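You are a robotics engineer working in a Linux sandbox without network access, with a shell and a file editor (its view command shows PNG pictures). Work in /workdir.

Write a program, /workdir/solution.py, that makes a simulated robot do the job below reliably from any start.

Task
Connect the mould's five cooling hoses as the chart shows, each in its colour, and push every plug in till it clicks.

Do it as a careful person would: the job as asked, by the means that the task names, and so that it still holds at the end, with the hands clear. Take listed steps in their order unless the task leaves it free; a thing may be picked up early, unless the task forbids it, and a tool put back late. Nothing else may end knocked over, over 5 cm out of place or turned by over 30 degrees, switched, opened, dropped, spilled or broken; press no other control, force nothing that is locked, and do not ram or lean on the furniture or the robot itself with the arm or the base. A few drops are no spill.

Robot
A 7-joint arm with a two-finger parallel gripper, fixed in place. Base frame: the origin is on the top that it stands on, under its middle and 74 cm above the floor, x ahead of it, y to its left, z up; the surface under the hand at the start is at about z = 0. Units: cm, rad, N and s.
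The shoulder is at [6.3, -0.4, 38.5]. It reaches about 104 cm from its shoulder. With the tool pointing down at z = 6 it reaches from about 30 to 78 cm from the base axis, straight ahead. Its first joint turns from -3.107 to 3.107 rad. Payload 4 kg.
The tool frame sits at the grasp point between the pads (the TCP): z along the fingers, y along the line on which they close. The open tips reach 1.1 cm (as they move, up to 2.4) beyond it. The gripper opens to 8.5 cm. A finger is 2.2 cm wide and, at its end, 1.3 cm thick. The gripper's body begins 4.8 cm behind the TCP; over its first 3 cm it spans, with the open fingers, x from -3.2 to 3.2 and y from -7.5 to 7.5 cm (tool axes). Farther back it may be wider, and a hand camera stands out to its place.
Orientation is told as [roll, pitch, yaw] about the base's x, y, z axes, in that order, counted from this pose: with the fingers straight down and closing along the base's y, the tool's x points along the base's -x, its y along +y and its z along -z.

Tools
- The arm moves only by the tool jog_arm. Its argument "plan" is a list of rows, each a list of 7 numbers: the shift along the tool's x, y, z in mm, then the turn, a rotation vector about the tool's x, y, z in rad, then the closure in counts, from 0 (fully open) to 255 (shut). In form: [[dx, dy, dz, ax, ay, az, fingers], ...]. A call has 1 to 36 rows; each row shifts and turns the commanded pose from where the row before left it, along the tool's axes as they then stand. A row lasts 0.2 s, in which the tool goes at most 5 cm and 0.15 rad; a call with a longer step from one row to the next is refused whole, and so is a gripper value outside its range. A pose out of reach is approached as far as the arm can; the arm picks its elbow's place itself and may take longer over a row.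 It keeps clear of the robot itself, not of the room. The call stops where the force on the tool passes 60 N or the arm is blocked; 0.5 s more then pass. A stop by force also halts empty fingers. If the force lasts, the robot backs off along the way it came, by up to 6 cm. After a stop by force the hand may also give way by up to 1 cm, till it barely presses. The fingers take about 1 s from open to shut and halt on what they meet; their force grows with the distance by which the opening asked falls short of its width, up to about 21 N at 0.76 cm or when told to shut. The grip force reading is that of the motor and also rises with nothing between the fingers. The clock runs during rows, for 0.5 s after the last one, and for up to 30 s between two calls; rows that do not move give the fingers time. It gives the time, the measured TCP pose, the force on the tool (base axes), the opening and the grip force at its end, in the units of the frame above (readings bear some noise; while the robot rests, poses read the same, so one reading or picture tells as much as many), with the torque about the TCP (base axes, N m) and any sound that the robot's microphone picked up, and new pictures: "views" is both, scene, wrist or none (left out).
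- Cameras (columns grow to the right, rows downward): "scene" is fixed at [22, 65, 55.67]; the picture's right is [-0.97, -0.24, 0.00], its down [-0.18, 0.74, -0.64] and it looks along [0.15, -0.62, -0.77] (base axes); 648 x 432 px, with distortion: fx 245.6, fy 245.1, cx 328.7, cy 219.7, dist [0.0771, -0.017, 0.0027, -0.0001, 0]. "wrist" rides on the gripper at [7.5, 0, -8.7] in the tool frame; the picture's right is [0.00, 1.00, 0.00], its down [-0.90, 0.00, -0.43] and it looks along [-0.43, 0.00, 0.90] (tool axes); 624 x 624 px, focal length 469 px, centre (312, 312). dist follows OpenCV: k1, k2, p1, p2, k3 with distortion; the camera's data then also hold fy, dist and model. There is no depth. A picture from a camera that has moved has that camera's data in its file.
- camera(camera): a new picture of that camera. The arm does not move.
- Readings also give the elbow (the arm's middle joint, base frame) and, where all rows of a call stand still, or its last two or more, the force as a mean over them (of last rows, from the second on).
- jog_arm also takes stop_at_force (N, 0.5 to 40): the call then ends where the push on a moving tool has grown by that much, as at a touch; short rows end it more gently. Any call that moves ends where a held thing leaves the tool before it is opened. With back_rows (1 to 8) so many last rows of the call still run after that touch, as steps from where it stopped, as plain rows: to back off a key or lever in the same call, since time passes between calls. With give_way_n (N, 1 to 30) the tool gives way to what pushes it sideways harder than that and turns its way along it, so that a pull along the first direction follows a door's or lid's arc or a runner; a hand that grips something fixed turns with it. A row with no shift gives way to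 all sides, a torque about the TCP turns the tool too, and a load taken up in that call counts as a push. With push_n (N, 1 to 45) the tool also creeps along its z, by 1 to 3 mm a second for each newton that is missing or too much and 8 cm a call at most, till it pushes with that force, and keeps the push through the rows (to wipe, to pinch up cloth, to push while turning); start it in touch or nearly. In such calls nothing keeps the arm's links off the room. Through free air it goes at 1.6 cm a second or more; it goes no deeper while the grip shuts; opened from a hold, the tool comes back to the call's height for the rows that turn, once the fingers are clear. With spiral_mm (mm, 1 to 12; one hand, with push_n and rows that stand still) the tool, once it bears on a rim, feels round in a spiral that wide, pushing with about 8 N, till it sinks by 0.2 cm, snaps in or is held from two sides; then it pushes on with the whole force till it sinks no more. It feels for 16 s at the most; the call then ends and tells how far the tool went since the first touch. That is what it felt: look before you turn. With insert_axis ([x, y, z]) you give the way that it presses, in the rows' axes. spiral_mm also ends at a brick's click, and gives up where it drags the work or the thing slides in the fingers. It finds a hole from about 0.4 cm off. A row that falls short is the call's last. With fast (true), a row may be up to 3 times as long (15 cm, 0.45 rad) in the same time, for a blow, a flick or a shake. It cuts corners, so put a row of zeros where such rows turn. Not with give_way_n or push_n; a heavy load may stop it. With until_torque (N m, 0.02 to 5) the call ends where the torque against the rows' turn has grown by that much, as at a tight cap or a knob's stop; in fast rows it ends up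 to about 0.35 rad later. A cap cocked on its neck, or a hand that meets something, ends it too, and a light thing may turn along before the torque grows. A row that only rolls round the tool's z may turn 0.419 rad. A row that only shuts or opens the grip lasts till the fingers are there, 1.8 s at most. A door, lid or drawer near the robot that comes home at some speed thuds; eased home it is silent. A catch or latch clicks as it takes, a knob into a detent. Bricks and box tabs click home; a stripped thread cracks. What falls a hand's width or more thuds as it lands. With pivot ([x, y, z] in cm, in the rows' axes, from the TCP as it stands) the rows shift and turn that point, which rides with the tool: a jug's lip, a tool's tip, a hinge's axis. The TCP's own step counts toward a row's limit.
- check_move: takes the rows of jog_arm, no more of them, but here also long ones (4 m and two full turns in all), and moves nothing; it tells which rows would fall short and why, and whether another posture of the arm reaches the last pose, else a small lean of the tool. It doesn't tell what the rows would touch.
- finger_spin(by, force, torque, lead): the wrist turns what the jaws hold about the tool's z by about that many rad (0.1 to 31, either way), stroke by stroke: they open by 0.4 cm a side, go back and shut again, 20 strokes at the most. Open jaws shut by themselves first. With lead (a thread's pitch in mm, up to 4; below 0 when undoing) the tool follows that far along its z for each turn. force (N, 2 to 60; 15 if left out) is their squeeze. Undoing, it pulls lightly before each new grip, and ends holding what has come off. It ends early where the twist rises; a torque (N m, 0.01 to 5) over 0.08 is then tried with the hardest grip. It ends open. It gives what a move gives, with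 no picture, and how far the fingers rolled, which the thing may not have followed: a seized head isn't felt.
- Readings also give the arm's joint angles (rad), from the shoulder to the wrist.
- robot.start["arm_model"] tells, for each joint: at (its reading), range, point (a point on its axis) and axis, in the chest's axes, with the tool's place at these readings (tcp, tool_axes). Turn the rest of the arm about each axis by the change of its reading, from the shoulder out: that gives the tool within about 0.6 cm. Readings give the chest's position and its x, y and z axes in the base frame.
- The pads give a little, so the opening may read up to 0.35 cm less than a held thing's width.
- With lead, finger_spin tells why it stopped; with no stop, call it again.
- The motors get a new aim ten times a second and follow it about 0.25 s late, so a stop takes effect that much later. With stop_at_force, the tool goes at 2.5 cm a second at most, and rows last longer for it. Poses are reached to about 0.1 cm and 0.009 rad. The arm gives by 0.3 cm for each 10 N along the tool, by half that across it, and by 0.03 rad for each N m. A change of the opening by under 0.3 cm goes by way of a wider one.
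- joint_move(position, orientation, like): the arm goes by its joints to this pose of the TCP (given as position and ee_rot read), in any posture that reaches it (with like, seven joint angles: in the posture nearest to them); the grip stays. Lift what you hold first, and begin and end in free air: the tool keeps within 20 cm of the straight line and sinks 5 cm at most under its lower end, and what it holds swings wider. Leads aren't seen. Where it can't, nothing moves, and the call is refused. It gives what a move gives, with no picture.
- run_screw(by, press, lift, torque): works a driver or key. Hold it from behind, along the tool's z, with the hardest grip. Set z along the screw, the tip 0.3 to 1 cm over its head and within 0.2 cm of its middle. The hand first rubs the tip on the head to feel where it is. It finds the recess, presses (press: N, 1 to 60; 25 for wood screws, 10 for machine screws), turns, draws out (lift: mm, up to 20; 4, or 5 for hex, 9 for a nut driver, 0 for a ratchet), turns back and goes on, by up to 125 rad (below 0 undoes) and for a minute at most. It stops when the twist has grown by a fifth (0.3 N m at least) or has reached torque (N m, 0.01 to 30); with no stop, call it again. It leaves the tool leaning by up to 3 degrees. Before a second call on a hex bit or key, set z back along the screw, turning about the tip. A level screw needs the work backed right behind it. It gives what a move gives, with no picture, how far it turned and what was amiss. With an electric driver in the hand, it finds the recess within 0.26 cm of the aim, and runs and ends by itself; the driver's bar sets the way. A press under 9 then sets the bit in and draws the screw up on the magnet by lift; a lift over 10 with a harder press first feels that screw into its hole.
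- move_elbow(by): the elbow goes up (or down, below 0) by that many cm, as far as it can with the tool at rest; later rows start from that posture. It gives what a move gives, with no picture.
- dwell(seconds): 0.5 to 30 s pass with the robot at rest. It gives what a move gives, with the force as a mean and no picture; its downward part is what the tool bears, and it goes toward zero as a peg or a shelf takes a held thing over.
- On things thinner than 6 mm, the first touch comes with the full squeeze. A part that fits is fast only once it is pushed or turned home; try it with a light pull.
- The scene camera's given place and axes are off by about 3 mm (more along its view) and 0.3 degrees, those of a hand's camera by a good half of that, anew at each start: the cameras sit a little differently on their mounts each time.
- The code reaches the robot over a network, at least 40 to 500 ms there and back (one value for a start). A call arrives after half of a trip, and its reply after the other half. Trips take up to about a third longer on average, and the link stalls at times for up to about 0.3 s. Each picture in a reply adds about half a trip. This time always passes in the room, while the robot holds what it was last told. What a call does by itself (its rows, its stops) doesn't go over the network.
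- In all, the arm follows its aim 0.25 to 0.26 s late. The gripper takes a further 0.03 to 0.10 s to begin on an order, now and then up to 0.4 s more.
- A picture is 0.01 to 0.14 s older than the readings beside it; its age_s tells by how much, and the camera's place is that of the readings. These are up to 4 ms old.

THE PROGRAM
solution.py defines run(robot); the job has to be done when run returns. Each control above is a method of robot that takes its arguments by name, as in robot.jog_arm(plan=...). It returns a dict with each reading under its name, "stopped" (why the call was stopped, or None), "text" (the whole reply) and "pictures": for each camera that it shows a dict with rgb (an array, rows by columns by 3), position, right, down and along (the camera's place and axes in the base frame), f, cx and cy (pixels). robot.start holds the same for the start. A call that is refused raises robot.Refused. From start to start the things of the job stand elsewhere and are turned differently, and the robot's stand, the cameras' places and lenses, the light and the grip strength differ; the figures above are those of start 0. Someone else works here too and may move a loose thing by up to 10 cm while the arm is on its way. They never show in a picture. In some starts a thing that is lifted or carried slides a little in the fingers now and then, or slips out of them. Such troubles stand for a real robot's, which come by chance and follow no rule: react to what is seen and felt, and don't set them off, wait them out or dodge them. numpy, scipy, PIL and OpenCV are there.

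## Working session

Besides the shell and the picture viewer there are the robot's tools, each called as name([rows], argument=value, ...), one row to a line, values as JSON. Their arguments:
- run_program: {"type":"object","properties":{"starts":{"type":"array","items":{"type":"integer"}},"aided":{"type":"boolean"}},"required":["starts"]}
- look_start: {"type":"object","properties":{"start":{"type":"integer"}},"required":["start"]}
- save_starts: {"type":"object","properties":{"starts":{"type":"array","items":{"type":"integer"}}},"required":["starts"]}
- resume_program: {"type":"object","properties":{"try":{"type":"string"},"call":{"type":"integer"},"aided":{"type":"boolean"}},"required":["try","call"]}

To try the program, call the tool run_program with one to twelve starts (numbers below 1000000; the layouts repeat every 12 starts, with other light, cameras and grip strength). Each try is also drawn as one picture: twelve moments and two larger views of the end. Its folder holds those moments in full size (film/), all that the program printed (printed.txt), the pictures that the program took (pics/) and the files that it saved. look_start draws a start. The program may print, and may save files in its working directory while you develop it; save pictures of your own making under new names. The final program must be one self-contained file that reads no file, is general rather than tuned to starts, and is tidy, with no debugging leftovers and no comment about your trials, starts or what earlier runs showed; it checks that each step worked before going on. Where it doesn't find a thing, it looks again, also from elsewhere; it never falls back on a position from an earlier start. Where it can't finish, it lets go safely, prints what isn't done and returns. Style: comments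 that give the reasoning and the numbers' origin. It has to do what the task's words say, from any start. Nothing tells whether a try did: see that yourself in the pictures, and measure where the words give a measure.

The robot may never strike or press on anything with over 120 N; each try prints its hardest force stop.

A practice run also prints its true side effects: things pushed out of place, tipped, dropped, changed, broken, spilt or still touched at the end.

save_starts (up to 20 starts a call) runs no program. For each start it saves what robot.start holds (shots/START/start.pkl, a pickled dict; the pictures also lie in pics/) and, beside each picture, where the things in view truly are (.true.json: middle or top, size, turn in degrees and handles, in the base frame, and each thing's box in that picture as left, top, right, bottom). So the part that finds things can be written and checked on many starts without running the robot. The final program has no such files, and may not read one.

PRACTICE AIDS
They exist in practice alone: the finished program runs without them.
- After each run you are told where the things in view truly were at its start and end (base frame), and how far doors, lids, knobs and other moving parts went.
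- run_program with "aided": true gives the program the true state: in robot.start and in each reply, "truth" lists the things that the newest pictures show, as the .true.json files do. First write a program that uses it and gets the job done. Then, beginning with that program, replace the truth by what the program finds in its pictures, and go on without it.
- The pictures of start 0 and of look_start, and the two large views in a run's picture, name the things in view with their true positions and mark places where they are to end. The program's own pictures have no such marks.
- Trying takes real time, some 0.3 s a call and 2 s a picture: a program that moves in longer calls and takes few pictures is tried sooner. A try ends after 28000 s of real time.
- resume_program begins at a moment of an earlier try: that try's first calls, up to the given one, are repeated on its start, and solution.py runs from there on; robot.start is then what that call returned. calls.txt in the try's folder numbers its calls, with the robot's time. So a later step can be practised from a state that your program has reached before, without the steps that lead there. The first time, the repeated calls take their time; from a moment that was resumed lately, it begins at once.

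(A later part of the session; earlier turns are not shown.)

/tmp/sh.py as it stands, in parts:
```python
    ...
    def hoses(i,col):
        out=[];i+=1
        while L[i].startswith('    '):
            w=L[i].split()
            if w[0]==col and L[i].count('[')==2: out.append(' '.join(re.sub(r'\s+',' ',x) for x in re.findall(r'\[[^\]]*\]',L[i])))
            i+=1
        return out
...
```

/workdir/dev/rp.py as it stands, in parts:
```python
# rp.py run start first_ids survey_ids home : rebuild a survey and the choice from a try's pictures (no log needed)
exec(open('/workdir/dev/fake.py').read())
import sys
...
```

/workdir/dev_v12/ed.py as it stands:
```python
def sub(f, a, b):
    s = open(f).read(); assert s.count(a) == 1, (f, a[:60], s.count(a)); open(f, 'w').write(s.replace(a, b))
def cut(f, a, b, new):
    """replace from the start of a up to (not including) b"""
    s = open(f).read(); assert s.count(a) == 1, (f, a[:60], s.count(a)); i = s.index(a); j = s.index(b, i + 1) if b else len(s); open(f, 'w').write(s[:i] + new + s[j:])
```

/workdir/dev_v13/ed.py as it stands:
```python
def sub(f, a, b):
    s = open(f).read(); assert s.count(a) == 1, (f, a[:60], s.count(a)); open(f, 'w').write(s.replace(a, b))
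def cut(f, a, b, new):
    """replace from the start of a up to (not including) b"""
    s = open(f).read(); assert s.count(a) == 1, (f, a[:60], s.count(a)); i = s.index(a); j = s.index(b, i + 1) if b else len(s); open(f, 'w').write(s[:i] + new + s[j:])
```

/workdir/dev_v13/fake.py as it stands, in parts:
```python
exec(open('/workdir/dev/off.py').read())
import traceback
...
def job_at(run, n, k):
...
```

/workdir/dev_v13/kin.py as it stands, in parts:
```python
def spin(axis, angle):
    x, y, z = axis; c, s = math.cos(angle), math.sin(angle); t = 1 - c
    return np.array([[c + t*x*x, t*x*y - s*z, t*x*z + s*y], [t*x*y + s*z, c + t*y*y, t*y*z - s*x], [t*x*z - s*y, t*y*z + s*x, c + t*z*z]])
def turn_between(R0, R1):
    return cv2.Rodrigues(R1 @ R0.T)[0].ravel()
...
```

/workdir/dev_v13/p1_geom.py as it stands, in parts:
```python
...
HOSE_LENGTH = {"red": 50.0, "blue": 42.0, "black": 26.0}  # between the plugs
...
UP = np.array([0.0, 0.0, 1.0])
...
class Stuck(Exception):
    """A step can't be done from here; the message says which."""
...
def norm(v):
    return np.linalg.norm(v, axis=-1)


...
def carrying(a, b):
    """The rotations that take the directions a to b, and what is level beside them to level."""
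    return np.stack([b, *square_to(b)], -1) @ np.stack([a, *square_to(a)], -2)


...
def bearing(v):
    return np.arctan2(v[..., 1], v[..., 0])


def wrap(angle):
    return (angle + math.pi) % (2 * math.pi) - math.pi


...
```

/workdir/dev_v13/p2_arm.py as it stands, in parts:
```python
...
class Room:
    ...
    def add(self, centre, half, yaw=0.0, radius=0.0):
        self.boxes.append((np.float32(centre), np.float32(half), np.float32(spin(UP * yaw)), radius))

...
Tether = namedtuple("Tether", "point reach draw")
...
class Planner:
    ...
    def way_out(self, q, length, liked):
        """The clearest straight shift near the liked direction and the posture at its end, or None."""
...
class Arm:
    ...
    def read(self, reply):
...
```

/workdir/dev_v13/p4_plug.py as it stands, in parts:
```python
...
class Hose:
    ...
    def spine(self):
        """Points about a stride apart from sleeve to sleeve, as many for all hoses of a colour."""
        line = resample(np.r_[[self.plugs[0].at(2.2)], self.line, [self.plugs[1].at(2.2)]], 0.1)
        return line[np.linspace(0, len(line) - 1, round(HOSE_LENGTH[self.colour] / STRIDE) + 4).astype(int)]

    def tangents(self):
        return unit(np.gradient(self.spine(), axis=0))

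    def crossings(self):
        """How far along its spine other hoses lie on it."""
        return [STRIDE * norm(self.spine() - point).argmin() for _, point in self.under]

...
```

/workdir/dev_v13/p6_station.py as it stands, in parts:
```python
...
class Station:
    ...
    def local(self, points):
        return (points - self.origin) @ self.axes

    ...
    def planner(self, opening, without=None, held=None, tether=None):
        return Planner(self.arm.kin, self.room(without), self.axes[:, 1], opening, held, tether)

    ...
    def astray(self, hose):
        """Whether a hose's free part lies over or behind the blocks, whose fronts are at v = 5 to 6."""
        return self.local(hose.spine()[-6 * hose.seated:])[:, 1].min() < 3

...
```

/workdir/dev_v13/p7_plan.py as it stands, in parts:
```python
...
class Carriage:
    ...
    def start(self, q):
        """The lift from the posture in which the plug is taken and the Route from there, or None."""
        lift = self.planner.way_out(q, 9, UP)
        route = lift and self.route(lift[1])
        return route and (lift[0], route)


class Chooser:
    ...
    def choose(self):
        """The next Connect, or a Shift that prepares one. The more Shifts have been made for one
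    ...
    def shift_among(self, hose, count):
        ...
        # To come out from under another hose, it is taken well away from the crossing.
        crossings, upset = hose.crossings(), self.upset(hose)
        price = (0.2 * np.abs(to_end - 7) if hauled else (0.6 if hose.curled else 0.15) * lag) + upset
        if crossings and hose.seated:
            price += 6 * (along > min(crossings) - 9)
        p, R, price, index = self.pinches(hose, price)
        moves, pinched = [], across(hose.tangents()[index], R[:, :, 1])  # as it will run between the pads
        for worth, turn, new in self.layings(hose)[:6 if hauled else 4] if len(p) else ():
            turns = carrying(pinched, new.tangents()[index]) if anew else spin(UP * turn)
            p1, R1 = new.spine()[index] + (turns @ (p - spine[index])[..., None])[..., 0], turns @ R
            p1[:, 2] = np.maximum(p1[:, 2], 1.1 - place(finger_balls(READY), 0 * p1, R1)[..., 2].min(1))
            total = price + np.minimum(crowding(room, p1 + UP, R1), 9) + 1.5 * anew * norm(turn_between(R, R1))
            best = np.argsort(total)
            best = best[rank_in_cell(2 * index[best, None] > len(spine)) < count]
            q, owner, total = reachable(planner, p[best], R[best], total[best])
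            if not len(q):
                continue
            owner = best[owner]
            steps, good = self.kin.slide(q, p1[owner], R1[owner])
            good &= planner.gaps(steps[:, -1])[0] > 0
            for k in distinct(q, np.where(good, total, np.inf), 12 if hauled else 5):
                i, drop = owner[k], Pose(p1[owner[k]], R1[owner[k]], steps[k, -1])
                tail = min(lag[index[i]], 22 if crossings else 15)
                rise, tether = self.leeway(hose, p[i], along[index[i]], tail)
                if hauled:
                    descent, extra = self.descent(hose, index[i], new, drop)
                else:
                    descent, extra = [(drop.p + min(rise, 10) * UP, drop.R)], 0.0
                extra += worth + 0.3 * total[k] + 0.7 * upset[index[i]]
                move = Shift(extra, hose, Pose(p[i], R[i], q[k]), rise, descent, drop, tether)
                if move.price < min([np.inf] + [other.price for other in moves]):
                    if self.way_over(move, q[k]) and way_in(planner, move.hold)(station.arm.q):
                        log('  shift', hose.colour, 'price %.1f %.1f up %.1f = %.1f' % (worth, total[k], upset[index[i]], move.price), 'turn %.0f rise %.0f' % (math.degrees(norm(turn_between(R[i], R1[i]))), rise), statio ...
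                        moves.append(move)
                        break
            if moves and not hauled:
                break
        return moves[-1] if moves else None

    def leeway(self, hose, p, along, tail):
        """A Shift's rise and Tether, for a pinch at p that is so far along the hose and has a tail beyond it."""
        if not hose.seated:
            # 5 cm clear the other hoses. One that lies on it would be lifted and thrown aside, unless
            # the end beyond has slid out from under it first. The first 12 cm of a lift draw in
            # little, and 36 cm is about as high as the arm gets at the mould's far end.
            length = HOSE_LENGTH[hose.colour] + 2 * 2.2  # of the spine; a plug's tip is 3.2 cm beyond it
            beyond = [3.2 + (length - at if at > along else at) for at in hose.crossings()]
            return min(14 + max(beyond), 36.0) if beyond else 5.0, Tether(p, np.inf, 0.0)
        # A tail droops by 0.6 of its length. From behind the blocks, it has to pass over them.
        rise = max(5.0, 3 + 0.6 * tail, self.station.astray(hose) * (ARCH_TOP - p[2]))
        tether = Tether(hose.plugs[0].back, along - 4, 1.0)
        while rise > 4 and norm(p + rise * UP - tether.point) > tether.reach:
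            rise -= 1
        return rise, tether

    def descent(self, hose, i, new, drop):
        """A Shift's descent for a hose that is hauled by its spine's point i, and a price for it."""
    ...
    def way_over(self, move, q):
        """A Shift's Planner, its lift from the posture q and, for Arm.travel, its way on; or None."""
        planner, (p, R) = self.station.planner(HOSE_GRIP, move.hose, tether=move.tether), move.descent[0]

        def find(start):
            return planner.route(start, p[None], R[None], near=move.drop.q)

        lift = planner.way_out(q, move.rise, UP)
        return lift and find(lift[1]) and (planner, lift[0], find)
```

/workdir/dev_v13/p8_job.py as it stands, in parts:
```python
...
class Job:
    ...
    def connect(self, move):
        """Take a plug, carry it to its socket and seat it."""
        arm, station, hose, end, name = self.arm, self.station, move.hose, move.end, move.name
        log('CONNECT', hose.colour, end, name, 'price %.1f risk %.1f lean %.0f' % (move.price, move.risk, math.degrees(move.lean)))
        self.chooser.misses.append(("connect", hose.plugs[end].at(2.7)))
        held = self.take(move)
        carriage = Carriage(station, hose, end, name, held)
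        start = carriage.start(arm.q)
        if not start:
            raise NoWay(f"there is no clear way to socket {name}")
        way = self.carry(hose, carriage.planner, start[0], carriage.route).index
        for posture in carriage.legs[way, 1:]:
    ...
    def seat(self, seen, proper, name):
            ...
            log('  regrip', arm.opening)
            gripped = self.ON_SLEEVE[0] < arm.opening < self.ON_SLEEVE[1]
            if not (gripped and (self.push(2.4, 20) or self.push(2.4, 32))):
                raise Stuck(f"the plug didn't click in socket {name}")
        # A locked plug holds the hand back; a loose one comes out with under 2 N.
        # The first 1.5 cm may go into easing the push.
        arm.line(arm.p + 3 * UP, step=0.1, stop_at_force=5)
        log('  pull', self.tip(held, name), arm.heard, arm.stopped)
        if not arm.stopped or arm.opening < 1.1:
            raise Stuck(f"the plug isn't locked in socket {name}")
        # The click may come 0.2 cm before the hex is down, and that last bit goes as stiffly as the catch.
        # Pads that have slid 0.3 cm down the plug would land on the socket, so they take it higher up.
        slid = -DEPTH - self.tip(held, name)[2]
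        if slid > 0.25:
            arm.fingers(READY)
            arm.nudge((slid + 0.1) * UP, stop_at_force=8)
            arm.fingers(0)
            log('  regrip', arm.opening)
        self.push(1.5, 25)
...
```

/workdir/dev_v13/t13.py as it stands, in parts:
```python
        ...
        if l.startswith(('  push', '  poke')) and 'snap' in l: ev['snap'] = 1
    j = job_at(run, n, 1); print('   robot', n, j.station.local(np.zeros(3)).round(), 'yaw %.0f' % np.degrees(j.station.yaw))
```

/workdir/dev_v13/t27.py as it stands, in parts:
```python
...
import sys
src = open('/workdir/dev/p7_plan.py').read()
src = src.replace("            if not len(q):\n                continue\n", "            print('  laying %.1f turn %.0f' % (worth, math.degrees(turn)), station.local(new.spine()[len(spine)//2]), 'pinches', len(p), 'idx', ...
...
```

```bash
cd /workdir; cat > /tmp/e.py <<'E'
from ed import *
sub('p7_plan.py', """            turns = carrying(pinched, new.tangents()[index]) if anew else spin(UP * turn)
""", """            # Pads that were set askew are turned straight, or the hose would be laid down askew.
            turns = carrying(pinched, (new.tangents() if anew else hose.tangents() @ spin(UP * turn).T)[index])
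""")
sub('p7_plan.py', """                rise, tether = self.leeway(hose, p[i], along[index[i]], tail)
""", """                rise, tether = self.leeway(hose, p[i], along[index[i]], tail, hauled)
""")
cut('p7_plan.py', "    def leeway(self, hose, p, along, tail):", "        # A tail droops by 0.6", '''    def leeway(self, hose, p, along, tail, hauled):
        """A Shift's rise and Tether, for a pinch at p that is so far along the hose and has a tail beyond it."""
        if not hose.seated:
            # 5 cm clear the other hoses. A hauled one is drawn up by its long side first: carried
            # towards its other end, it would push that ahead, maybe over the bench's edge.
            length = HOSE_LENGTH[hose.colour] + 2 * 2.2  # of the spine; a plug's tip is 3.2 cm beyond it
            rise = max(along, length - along) if hauled else 5.0
            # One that lies on it would be lifted and thrown aside, unless the end beyond has slid
            # out from under it first. The first 12 cm of a lift draw in little.
            rise = max([rise] + [14 + 3.2 + (length - at if at > along else at) for at in hose.crossings()])
            return min(rise, 36.0), Tether(p, np.inf, 0.0)  # the arm gets no higher at the mould's far end
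''')
sub('p8_job.py', """        if not arm.stopped or arm.opening < 1.1:
            raise Stuck(f"the plug isn't locked in socket {name}")
""", """        if arm.opening < 1.1:  # it has stayed in and the pads have come off; it is pressed home later
            self.chooser.tugged.add(name)
            return
        if not arm.stopped:
            raise Stuck(f"the plug isn't locked in socket {name}")
""")
sub('p7_plan.py', """        lift = planner.way_out(q, move.rise, UP)
        return lift and find""", """        lift = planner.way_out(q, move.rise, UP)
        log_lift(self, lift)
        return lift and find""")
E
(cd dev; PYTHONPATH=. python3 /tmp/e.py); cat dev/mk.sh dev/off.py; grep -n "^def log" dev/*.py; cat dev/strip.py | head -40; grep -n "def spine" -A22 dev/p4_plug.py
```

```text
cd /workdir/dev; cat p1_geom.py dbg.py p[2-9]*.py > ../solution.py; python3 -m py_compile ../solution.py
import glob, os, json, types
__name__ = 'offline'
for f in ['p1_geom.py', 'dbg.py'] + sorted(glob.glob('/workdir/dev/p[2-9]*.py')):
    exec(compile(open(os.path.join('/workdir/dev', f)).read(), f, 'exec'))
def loadpic(f):
    f = f.replace('.png', '').replace('.json', '')
    d = json.load(open(f + '.json')); d = {k: (np.array(v) if isinstance(v, list) else v) for k, v in d.items()}
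    d['rgb'] = cv2.imread(f + '.png')[..., ::-1].copy(); return d
def start_of(n):
    s = pickle.load(open(f'/workdir/shots/{n}/start.pkl', 'rb')); a = Arm(types.SimpleNamespace(start=s))
    return a, Mount(a, s['pictures']['wrist'])
def survey_dir(n): return glob.glob(f'/workdir/runs/00[89]_start{n}')[0]
def survey_pics(n): return [loadpic(f) for f in sorted(glob.glob(survey_dir(n) + '/pics/*wrist.png'))[1:]]
def save(name, ims, cols):
    ims = list(ims)
    while len(ims) % cols: ims.append(np.zeros_like(ims[0]))
    cv2.imwrite('/workdir/v/' + name, np.vstack([np.hstack(ims[i:i + cols]) for i in range(0, len(ims), cols)])[..., ::-1])
STA = pickle.load(open('/workdir/dev/station.pkl', 'rb'))
def blocks_of(n):
    mo = STA[n][1]; Rm = spin(UP * mo[2]); o = np.r_[mo[:2], 0]; r = Room(); r.boxes = r.boxes[:1]
    r.add(o + Rm @ [0.7, 0, 4.15], (11.7, 5.8, 4.15), mo[2]); r.add(o + Rm @ [-25, 0, 2.9], (5.6, 5, 2.9), mo[2]); return r.boxes
def true_plugs(T):
    out = []
    for t in T:
        if t['name'].endswith(' hose'):
            for e in np.unique(np.array(t['corners']), axis=0):
                c = [np.array(x['centre']) for x in T if x['name'] == 'hose plug']
                c = sorted(c, key=lambda x: abs(norm(x - e) - 2.5))
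                if c and abs(norm(c[0] - e) - 2.5) < 0.2: out.append(Plug(t['name'].split()[0], c[0] - 2.7 * unit(c[0] - e), c[0] - e))
    return out
def draw(v, hoses, size=480):
    im = (np.clip(v.rgb, 0, 1) * 255).astype(np.uint8).copy()
    for i, h in enumerate(hoses):
        col = [(0, 255, 0), (255, 255, 0), (255, 0, 255), (0, 255, 255), (255, 255, 255)][i % 5]
        cv2.polylines(im, [np.int32(v.project(h.line) * 8)], False, col, 1, cv2.LINE_AA, 3)
        for p in h.plugs: cv2.arrowedLine(im, *[tuple(map(int, x)) for x in v.project(p.at(np.array([0, 5.4])))], col, 1, cv2.LINE_AA, tipLength=.3)
    return cv2.resize(im, (size, size), interpolation=cv2.INTER_AREA)
def check(hoses, TT, tol=.5):
    T = []
    for tt in TT:
        for q in true_plugs(tt):
            if all(q.apart(x) > .3 for x in T): T.append(q)
    pl = [p for h in hoses for p in h.plugs]
    for q in T:
        p = min(pl, key=lambda p: p.apart(q))
        if p.apart(q) > tol: print('  OFF', q.colour, q.at(2.7), p.colour, '%.2f' % p.score, p.at(2.7) - q.at(2.7), '%.0f deg' % np.degrees(np.arccos(min(1, p.axis @ q.axis))))
    C = [(t['name'][:-5], np.array(t['centre'])) for tt in TT for t in tt if t['name'].endswith(' hose')]
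    print('  ', [(h.colour, round(float(h.price), 2), [round(float(p.score), 2) for p in h.plugs], round(float(min(norm(resample(h.line, .2) - c).min() for k, c in C if k == h.colour)), 2)) for h in hoses])
dev/dbg.py:6:def log(*a):
dev/dbg.py:8:def log_reply(arm, reply):
dev/dbg.py:13:def log_scene(job):
dev/dbg.py:26:def log_plug(job, what, seen, before, views):
dev/dbg.py:33:def log_hoses(st, views):
# builds the final program: the parts without their debug lines
import glob, re, ast, sys
src = ''.join(open(f).read().strip('\n') + '\n\n\n' for f in sorted(glob.glob('/workdir/dev/p[1-8]*.py')))
src = '\n'.join(l for l in src.split('\n') if not re.match(r'\s*log(_\w+)?\(', l) and '# DEBUG' not in l).rstrip('\n') + '\n'
tree = ast.parse(src); assert not re.search(r'\blog(_\w+)?\(|DEBUG|\btime\.|open\(', src)
names = [n.id for n in ast.walk(tree) if isinstance(n, ast.Name) and isinstance(n.ctx, ast.Load)] + [n.attr for n in ast.walk(tree) if isinstance(n, ast.Attribute) and isinstance(n.ctx, ast.Load)]
for n in ast.walk(tree):
    if isinstance(n, (ast.FunctionDef, ast.ClassDef)) and n.name not in names and n.name not in ('run', '__init__'): print('unused def', n.name)
    if isinstance(n, ast.Name) and isinstance(n.ctx, ast.Store) and n.id not in names and n.id != '_': print('unused name', n.id)
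    if isinstance(n, ast.FunctionDef):
        st = {m.id for m in ast.walk(n) if isinstance(m, ast.Name) and isinstance(m.ctx, ast.Store)} | {a.arg for a in n.args.args}
        ld = {m.id for m in ast.walk(n) if isinstance(m, ast.Name) and isinstance(m.ctx, ast.Load)}
        if st - ld - {'_', 'self'}: print('unused in', n.name, st - ld - {'_', 'self'})
for i, l in enumerate(src.split('\n'), 1):
    if len(l) > 116: print('long', i, len(l), l.strip()[:60])
open(sys.argv[1], 'w').write(src); print(src.count('\n'), 'lines')
271:    def spine(self):
272-        """Points about a stride apart from sleeve to sleeve, as many for all hoses of a colour."""
273-        line = resample(np.r_[[self.plugs[0].at(2.2)], self.line, [self.plugs[1].at(2.2)]], 0.1)
274-        return line[np.linspace(0, len(line) - 1, round(HOSE_LENGTH[self.colour] / STRIDE) + 4).astype(int)]
275-
276-    def tangents(self):
277-        return unit(np.gradient(self.spine(), axis=0))
278-
279-    def crossings(self):
280-        """How far along its spine other hoses lie on it."""
281-        return [STRIDE * norm(self.spine() - point).argmin() for _, point in self.under]
282-
283-    def body(self):
284-        """Balls (x, y, z, radius) that fill the hose and its plugs."""
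285-        s = np.array([0.6, 1.3, 2.0, 2.7, 3.5, 4.3, 5.0])
286-        line = resample(self.line, 0.5)
287-        return np.concatenate([np.c_[line, np.full(len(line), HOSE_RADIUS)]] + [
288-            np.c_[plug.at(s), np.where(s < HEX_END, 0.8, NIPPLE_RADIUS)] for plug in self.plugs])
289-
290-
291-def seated(colour, name, sockets):
292-    """The plug that is home in a socket: its hex rests on the mouth."""
293-    return Plug(colour, sockets[name] + HEX_END * UP, -UP, 0.85, name)
```

```bash
cd /workdir; sed -i '/log_lift(self, lift)/d' dev/p7_plan.py; nproc; cat > /tmp/c.py <<'E'
import sys
src=open('/workdir/dev/fake.py').read().replace("exec(open('/workdir/dev/off.py').read())", "exec(open('/workdir/dev/off.py').read().replace('/workdir/dev', DIR))")
DIR='/workdir/'+sys.argv[1]
exec(src)
log = lambda *a: None
nm = lambda st, h: ('k' if h.colour == 'black' else h.colour[0]) + '%.0f' % st.local(h.spine())[:, 1].mean() + '*' * h.seated
for a in sys.argv[2:]:
    run, n, k = map(int, a.split(',')); job = job_at(run, n, k); st = job.station; t = time.process_time()
    out='L%02d %s %s %s ' % (n % 12, a, sys.argv[1], ''.join(sorted(st.home)))
    try: m = job.chooser.choose()
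    except Stuck as e: print(out,'STUCK', e); continue
    if isinstance(m, Connect): print(out,'CONNECT', nm(st, m.hose), m.end, m.name, 'price %.1f risk %.1f' % (m.price, m.risk))
    else:
        w=job.chooser.way_over(m,m.hold.q); f=lambda v:str(np.round(v).astype(int)).replace('  ',' ')
        print(out,'SHIFT', nm(st, m.hose), '%.1f lift'%m.price, f(w[1]@st.axes), f(st.local(m.hold.p)), f(st.local(m.drop.p)), 'yaw %.0f'%np.degrees(wrap(2*(bearing(m.drop.R[:,1])-st.yaw-math.pi/2))/2), 'tilt %.2f'%norm(turn_between(m.descent[0][1],m.drop.R)), '%.0fs' % (time.process_time() - t), flush=True)
E
python3 - <<'E' > /tmp/cases.txt
import glob,re
for f in sorted(glob.glob('/workdir/runs/051_*/log.txt')):
    n=int(re.search(r'start(\d+)',f).group(1)); k=None
    if n%12==9: continue
    for l in open(f):
        if l.startswith('survey'): k=int(l.split()[1])
        if l.startswith('SHIFT'): print('51,%d,%d'%(n,k))
E
wc -l /tmp/cases.txt; export OMP_NUM_THREADS=1; cd dev; (for d in dev dev_v13; do for c in $(cat /tmp/cases.txt); do echo $d $c; done; done) | timeout 560 xargs -P $(nproc) -L1 python3 /tmp/c.py 2>&1 | sort > /tmp/out.txt; cat /tmp/out.txt | sed 's/dev_v13/old/; s/ dev / new /'
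```

```text
2
31 /tmp/cases.txt
L00 51,168,11 new 35BCD  SHIFT r5* 0.8 lift [2 0 5] [15 8 2] [12 20 3] yaw 20 tilt 0.00 4s
L00 51,168,11 old 35BCD  SHIFT r5* 0.8 lift [2 0 5] [15 8 2] [12 20 3] yaw 20 tilt 0.00 4s
L00 51,168,19 new 2356ABCD  SHIFT k8 1.0 lift [-2 1 5] [-13  8  3] [-10 17  3] yaw 0 tilt 0.00 2s
L00 51,168,19 old 2356ABCD  SHIFT k8 1.0 lift [-2 1 5] [-13  8  3] [-10 17  3] yaw -28 tilt 0.00 1s
L01 51,169,18 new 2356ABCD  SHIFT k10 0.7 lift [0 0 5] [-15  9  2] [-19 17  3] yaw -1 tilt 0.00 1s
L01 51,169,18 old 2356ABCD  SHIFT k10 0.7 lift [0 0 5] [-15  9  2] [-19 17  3] yaw -1 tilt 0.00 1s
L01 51,169,5 new 5D  SHIFT r16 2.7 lift [ 0 0 36] [-32 12  3] [-21 14  3] yaw -0 tilt 0.70 11s
L01 51,169,5 old 5D  SHIFT r16 2.7 lift [0 0 5] [-32 12  3] [-21 14  3] yaw -0 tilt 0.70 9s
L02 51,170,18 new 2356ABCD  SHIFT k8 0.5 lift [-2 1 5] [-13  8  3] [-12 17  3] yaw -2 tilt 0.00 1s
L02 51,170,18 old 2356ABCD  SHIFT k8 0.5 lift [-2 1 5] [-13  8  3] [-12 17  3] yaw -2 tilt 0.00 2s
L02 51,170,2 new 5  SHIFT r-2* 3.0 lift [-2 3 8] [23 2 3] [-26 18  3] yaw 4 tilt 0.00 4s
L02 51,170,2 old 5  SHIFT r-2* 3.0 lift [-2 3 8] [23 2 3] [-26 18  3] yaw 32 tilt 0.00 4s
L03 51,171,15 new 235BCD  SHIFT b8 2.7 lift [ 0 0 36] [-37  9  3] [-30 17  3] yaw 0 tilt 0.70 5s
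L03 51,171,15 old 235BCD  SHIFT b8 2.7 lift [ 0 0 31] [-37  9  3] [-30 17  3] yaw 0 tilt 0.70 6s
L03 51,171,20 new 2356ABCD  SHIFT k8 1.7 lift [-3 3 3] [-13  8  3] [-16 14  3] yaw 5 tilt 0.00 1s
L03 51,171,20 old 2356ABCD  SHIFT k8 1.7 lift [-3 3 3] [-13  8  3] [-16 14  3] yaw -24 tilt 0.00 1s
L03 51,171,7 new 35B  SHIFT r4* 2.6 lift [0 0 9] [20 12 4] [-25 19  4] yaw 9 tilt 0.00 4s
L03 51,171,7 old 35B  SHIFT r4* 2.6 lift [0 0 9] [20 12 4] [-25 19  4] yaw 9 tilt 0.00 5s
L04 51,172,2 new B  SHIFT b3* 2.4 lift [1 2 5] [4 8 4] [-2 17 4] yaw -77 tilt 0.00 2s
L04 51,172,2 old B  SHIFT b3* 2.4 lift [1 2 5] [4 8 4] [-2 17 4] yaw -77 tilt 0.00 3s
L05 51,173,14 new 235BCD  SHIFT k8 2.3 lift [ 3 11 25] [-15  7  3] [-16 20  3] yaw -0 tilt 0.00 6s
L05 51,173,14 old 235BCD  SHIFT k8 2.3 lift [0 0 5] [-15  7  3] [-16 20  3] yaw -0 tilt 0.00 6s
L05 51,173,9 new 35BD  SHIFT r12 2.2 lift [ 0 0 36] [20 12 3] [21 14 3] yaw -0 tilt 0.00 7s
L05 51,173,9 old 35BD  SHIFT r12 2.2 lift [ 0 0 36] [20 12 3] [21 14 3] yaw -0 tilt 0.00 8s
L06 51,162,10 new 35BD  SHIFT r13 3.3 lift [ 0 0 36] [19 15 3] [21 14 3] yaw -0 tilt 0.35 11s
L06 51,162,10 old 35BD  SHIFT r13 3.3 lift [ 0 0 36] [19 15 3] [21 14 3] yaw -0 tilt 0.35 9s
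L06 51,162,12 new 35BD  SHIFT r6 4.5 lift [ 0 0 36] [ 5 13 3] [16 11 3] yaw -0 tilt 0.00 8s
L06 51,162,12 old 35BD  SHIFT r6 4.5 lift [0 0 5] [ 5 13 3] [16 11 3] yaw -0 tilt 0.00 6s
L06 51,162,17 new 235BCD  SHIFT b17 3.1 lift [-10 10 33] [ 2 18 3] [ 4 20 3] yaw 0 tilt 0.00 10s
L06 51,162,17 old 235BCD  SHIFT b17 3.1 lift [-9 9 28] [ 2 18 3] [ 4 20 3] yaw 0 tilt 0.00 9s
L06 51,162,6 new 35B  SHIFT r7* 2.9 lift [0 0 9] [-32 14  5] [22 14 5] yaw 7 tilt 0.00 7s
L06 51,162,6 old 35B  SHIFT r7* 2.9 lift [0 0 9] [-32 14  5] [22 14 5] yaw 7 tilt 0.00 6s
L06 51,174,10 new 35BD  SHIFT r13 2.9 lift [ 0 0 36] [14 15 3] [16 14 3] yaw 0 tilt 0.35 8s
L06 51,174,10 old 35BD  SHIFT r13 2.9 lift [ 0 0 36] [14 15 3] [16 14 3] yaw 0 tilt 0.35 11s
L06 51,174,2 new 5  SHIFT r6* 2.7 lift [0 0 8] [-32 15  5] [20 16 5] yaw 18 tilt 0.00 4s
L06 51,174,2 old 5  SHIFT r6* 2.7 lift [0 0 8] [-32 15  5] [20 16 5] yaw 18 tilt 0.00 14s
L07 51,175,21 new 2356ABCD  SHIFT k9 0.8 lift [1 2 5] [-13  9  3] [-12 17  3] yaw -2 tilt 0.00 2s
L07 51,175,21 old 2356ABCD  SHIFT k9 0.8 lift [1 2 5] [-13  9  3] [-12 17  3] yaw -31 tilt 0.00 2s
L07 51,175,22 new 2356ABCD  SHIFT k9 0.8 lift [-1 2 5] [-13  9  3] [-12 14  3] yaw 12 tilt 0.00 1s
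L07 51,175,22 old 2356ABCD  SHIFT k9 0.8 lift [-1 2 5] [-13  9  3] [-12 14  3] yaw -16 tilt 0.00 2s
L07 51,175,24 new 12356ABCD  SHIFT k6* 0.7 lift [0 0 5] [18 9 6] [ 9 17 6] yaw -49 tilt 0.00 2s
L07 51,175,24 old 12356ABCD  SHIFT k6* 0.7 lift [0 0 5] [18 9 6] [ 9 16 6] yaw -2 tilt 0.00 2s
L07 51,175,5 new 3B  SHIFT b16 3.9 lift [14 -4 33] [-32 19  3] [-29 20  3] yaw -0 tilt 0.00 9s
L07 51,175,5 old 3B  SHIFT b16 3.9 lift [13 -3 29] [-32 19  3] [-29 20  3] yaw -0 tilt 0.00 14s
L07 51,175,7 new 3BD  SHIFT r4* 3.4 lift [ 1 4 10] [-4 9 5] [-6 12 5] yaw -78 tilt 0.00 4s
L07 51,175,7 old 3BD  SHIFT r4* 3.4 lift [ 1 4 10] [-4 9 5] [-6 12 5] yaw -78 tilt 0.00 7s
L07 51,175,8 new 3BD  SHIFT r7* 3.2 lift [ 0 0 10] [-3 12 4] [-6 15 4] yaw 28 tilt 0.00 5s
L07 51,175,8 old 3BD  SHIFT r7* 3.2 lift [ 0 0 10] [-3 12 4] [-6 15 4] yaw 28 tilt 0.00 6s
L07 51,175,9 new 3BD  SHIFT r9* 2.8 lift [0 0 7] [ 0 17 3] [-4 21 3] yaw 26 tilt 0.00 5s
L07 51,175,9 old 3BD  SHIFT r9* 2.8 lift [0 0 7] [ 0 17 3] [-4 21 3] yaw 26 tilt 0.00 6s
L08 51,164,18 new 2356ABCD  SHIFT k7 1.3 lift [-1 2 5] [-14  7  3] [-15 17  3] yaw 3 tilt 0.00 1s
L08 51,164,18 old 2356ABCD  SHIFT k7 1.3 lift [-1 2 5] [-14  7  3] [-15 17  3] yaw -26 tilt 0.00 2s
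L08 51,164,9 new 35BD  SHIFT r10 3.1 lift [ 0 0 36] [ 6 13 3] [ 2 20 3] yaw 0 tilt 0.00 8s
L08 51,164,9 old 35BD  SHIFT r10 3.1 lift [ 0 0 36] [ 6 13 3] [ 2 20 3] yaw 0 tilt 0.00 6s
L10 51,178,10 new 35BCD  SHIFT r5* 1.1 lift [2 4 9] [2 9 4] [ 0 15 4] yaw 73 tilt 0.00 4s
L10 51,178,10 old 35BCD  SHIFT r5* 1.1 lift [2 4 9] [2 9 4] [ 0 15 4] yaw 89 tilt 0.00 4s
L10 51,178,20 new 12356ABCD  SHIFT k4* 0.5 lift [-2 3 7] [-8 6 12] [-7 9 12] yaw -61 tilt 0.00 3s
L10 51,178,20 old 12356ABCD  SHIFT k4* 0.5 lift [-2 3 7] [-8 6 12] [-6 9 12] yaw -75 tilt 0.00 2s
L11 51,179,1 new   SHIFT b7 3.0 lift [ 7 13 33] [-8 18 3] [-33 20  3] yaw -0 tilt 0.35 6s
L11 51,179,1 old   SHIFT b7 3.0 lift [0 0 5] [-8 18 3] [-33 20  3] yaw -0 tilt 0.35 4s
L11 51,179,18 new 2356ABCD  SHIFT k8 1.0 lift [-1 2 5] [-14  8  3] [-16 18  3] yaw -9 tilt 0.00 2s
L11 51,179,18 old 2356ABCD  SHIFT k8 0.9 lift [-1 2 5] [-14  8  3] [-16 18  3] yaw -38 tilt 0.00 1s
```

```bash
cd /workdir; cat > /tmp/e.py <<'E'
from ed import *
sub('p7_plan.py', """            # 5 cm clear the other hoses. A hauled one is drawn up by its long side first: carried
            # towards its other end, it would push that ahead, maybe over the bench's edge.
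""", """            # 5 cm clear the other hoses. One that is hauled from the bench's front is drawn up first:
            # carried towards its other end, it would push that ahead, maybe over the edge.
""")
sub('p7_plan.py', """            rise = max(along, length - along) if hauled else 5.0
""", """            rise = max(along, length - along) if hauled and not self.station.astray(hose) else 5.0
""")
E
(cd dev; PYTHONPATH=. python3 /tmp/e.py); sh dev/mk.sh; python3 -c "
for n in (217,229,241,218,230,216,219,221,223,224,227,222): print(n%12,end=' ')"
```

```text
1 1 1 2 2 0 3 5 7 8 11 6 
```

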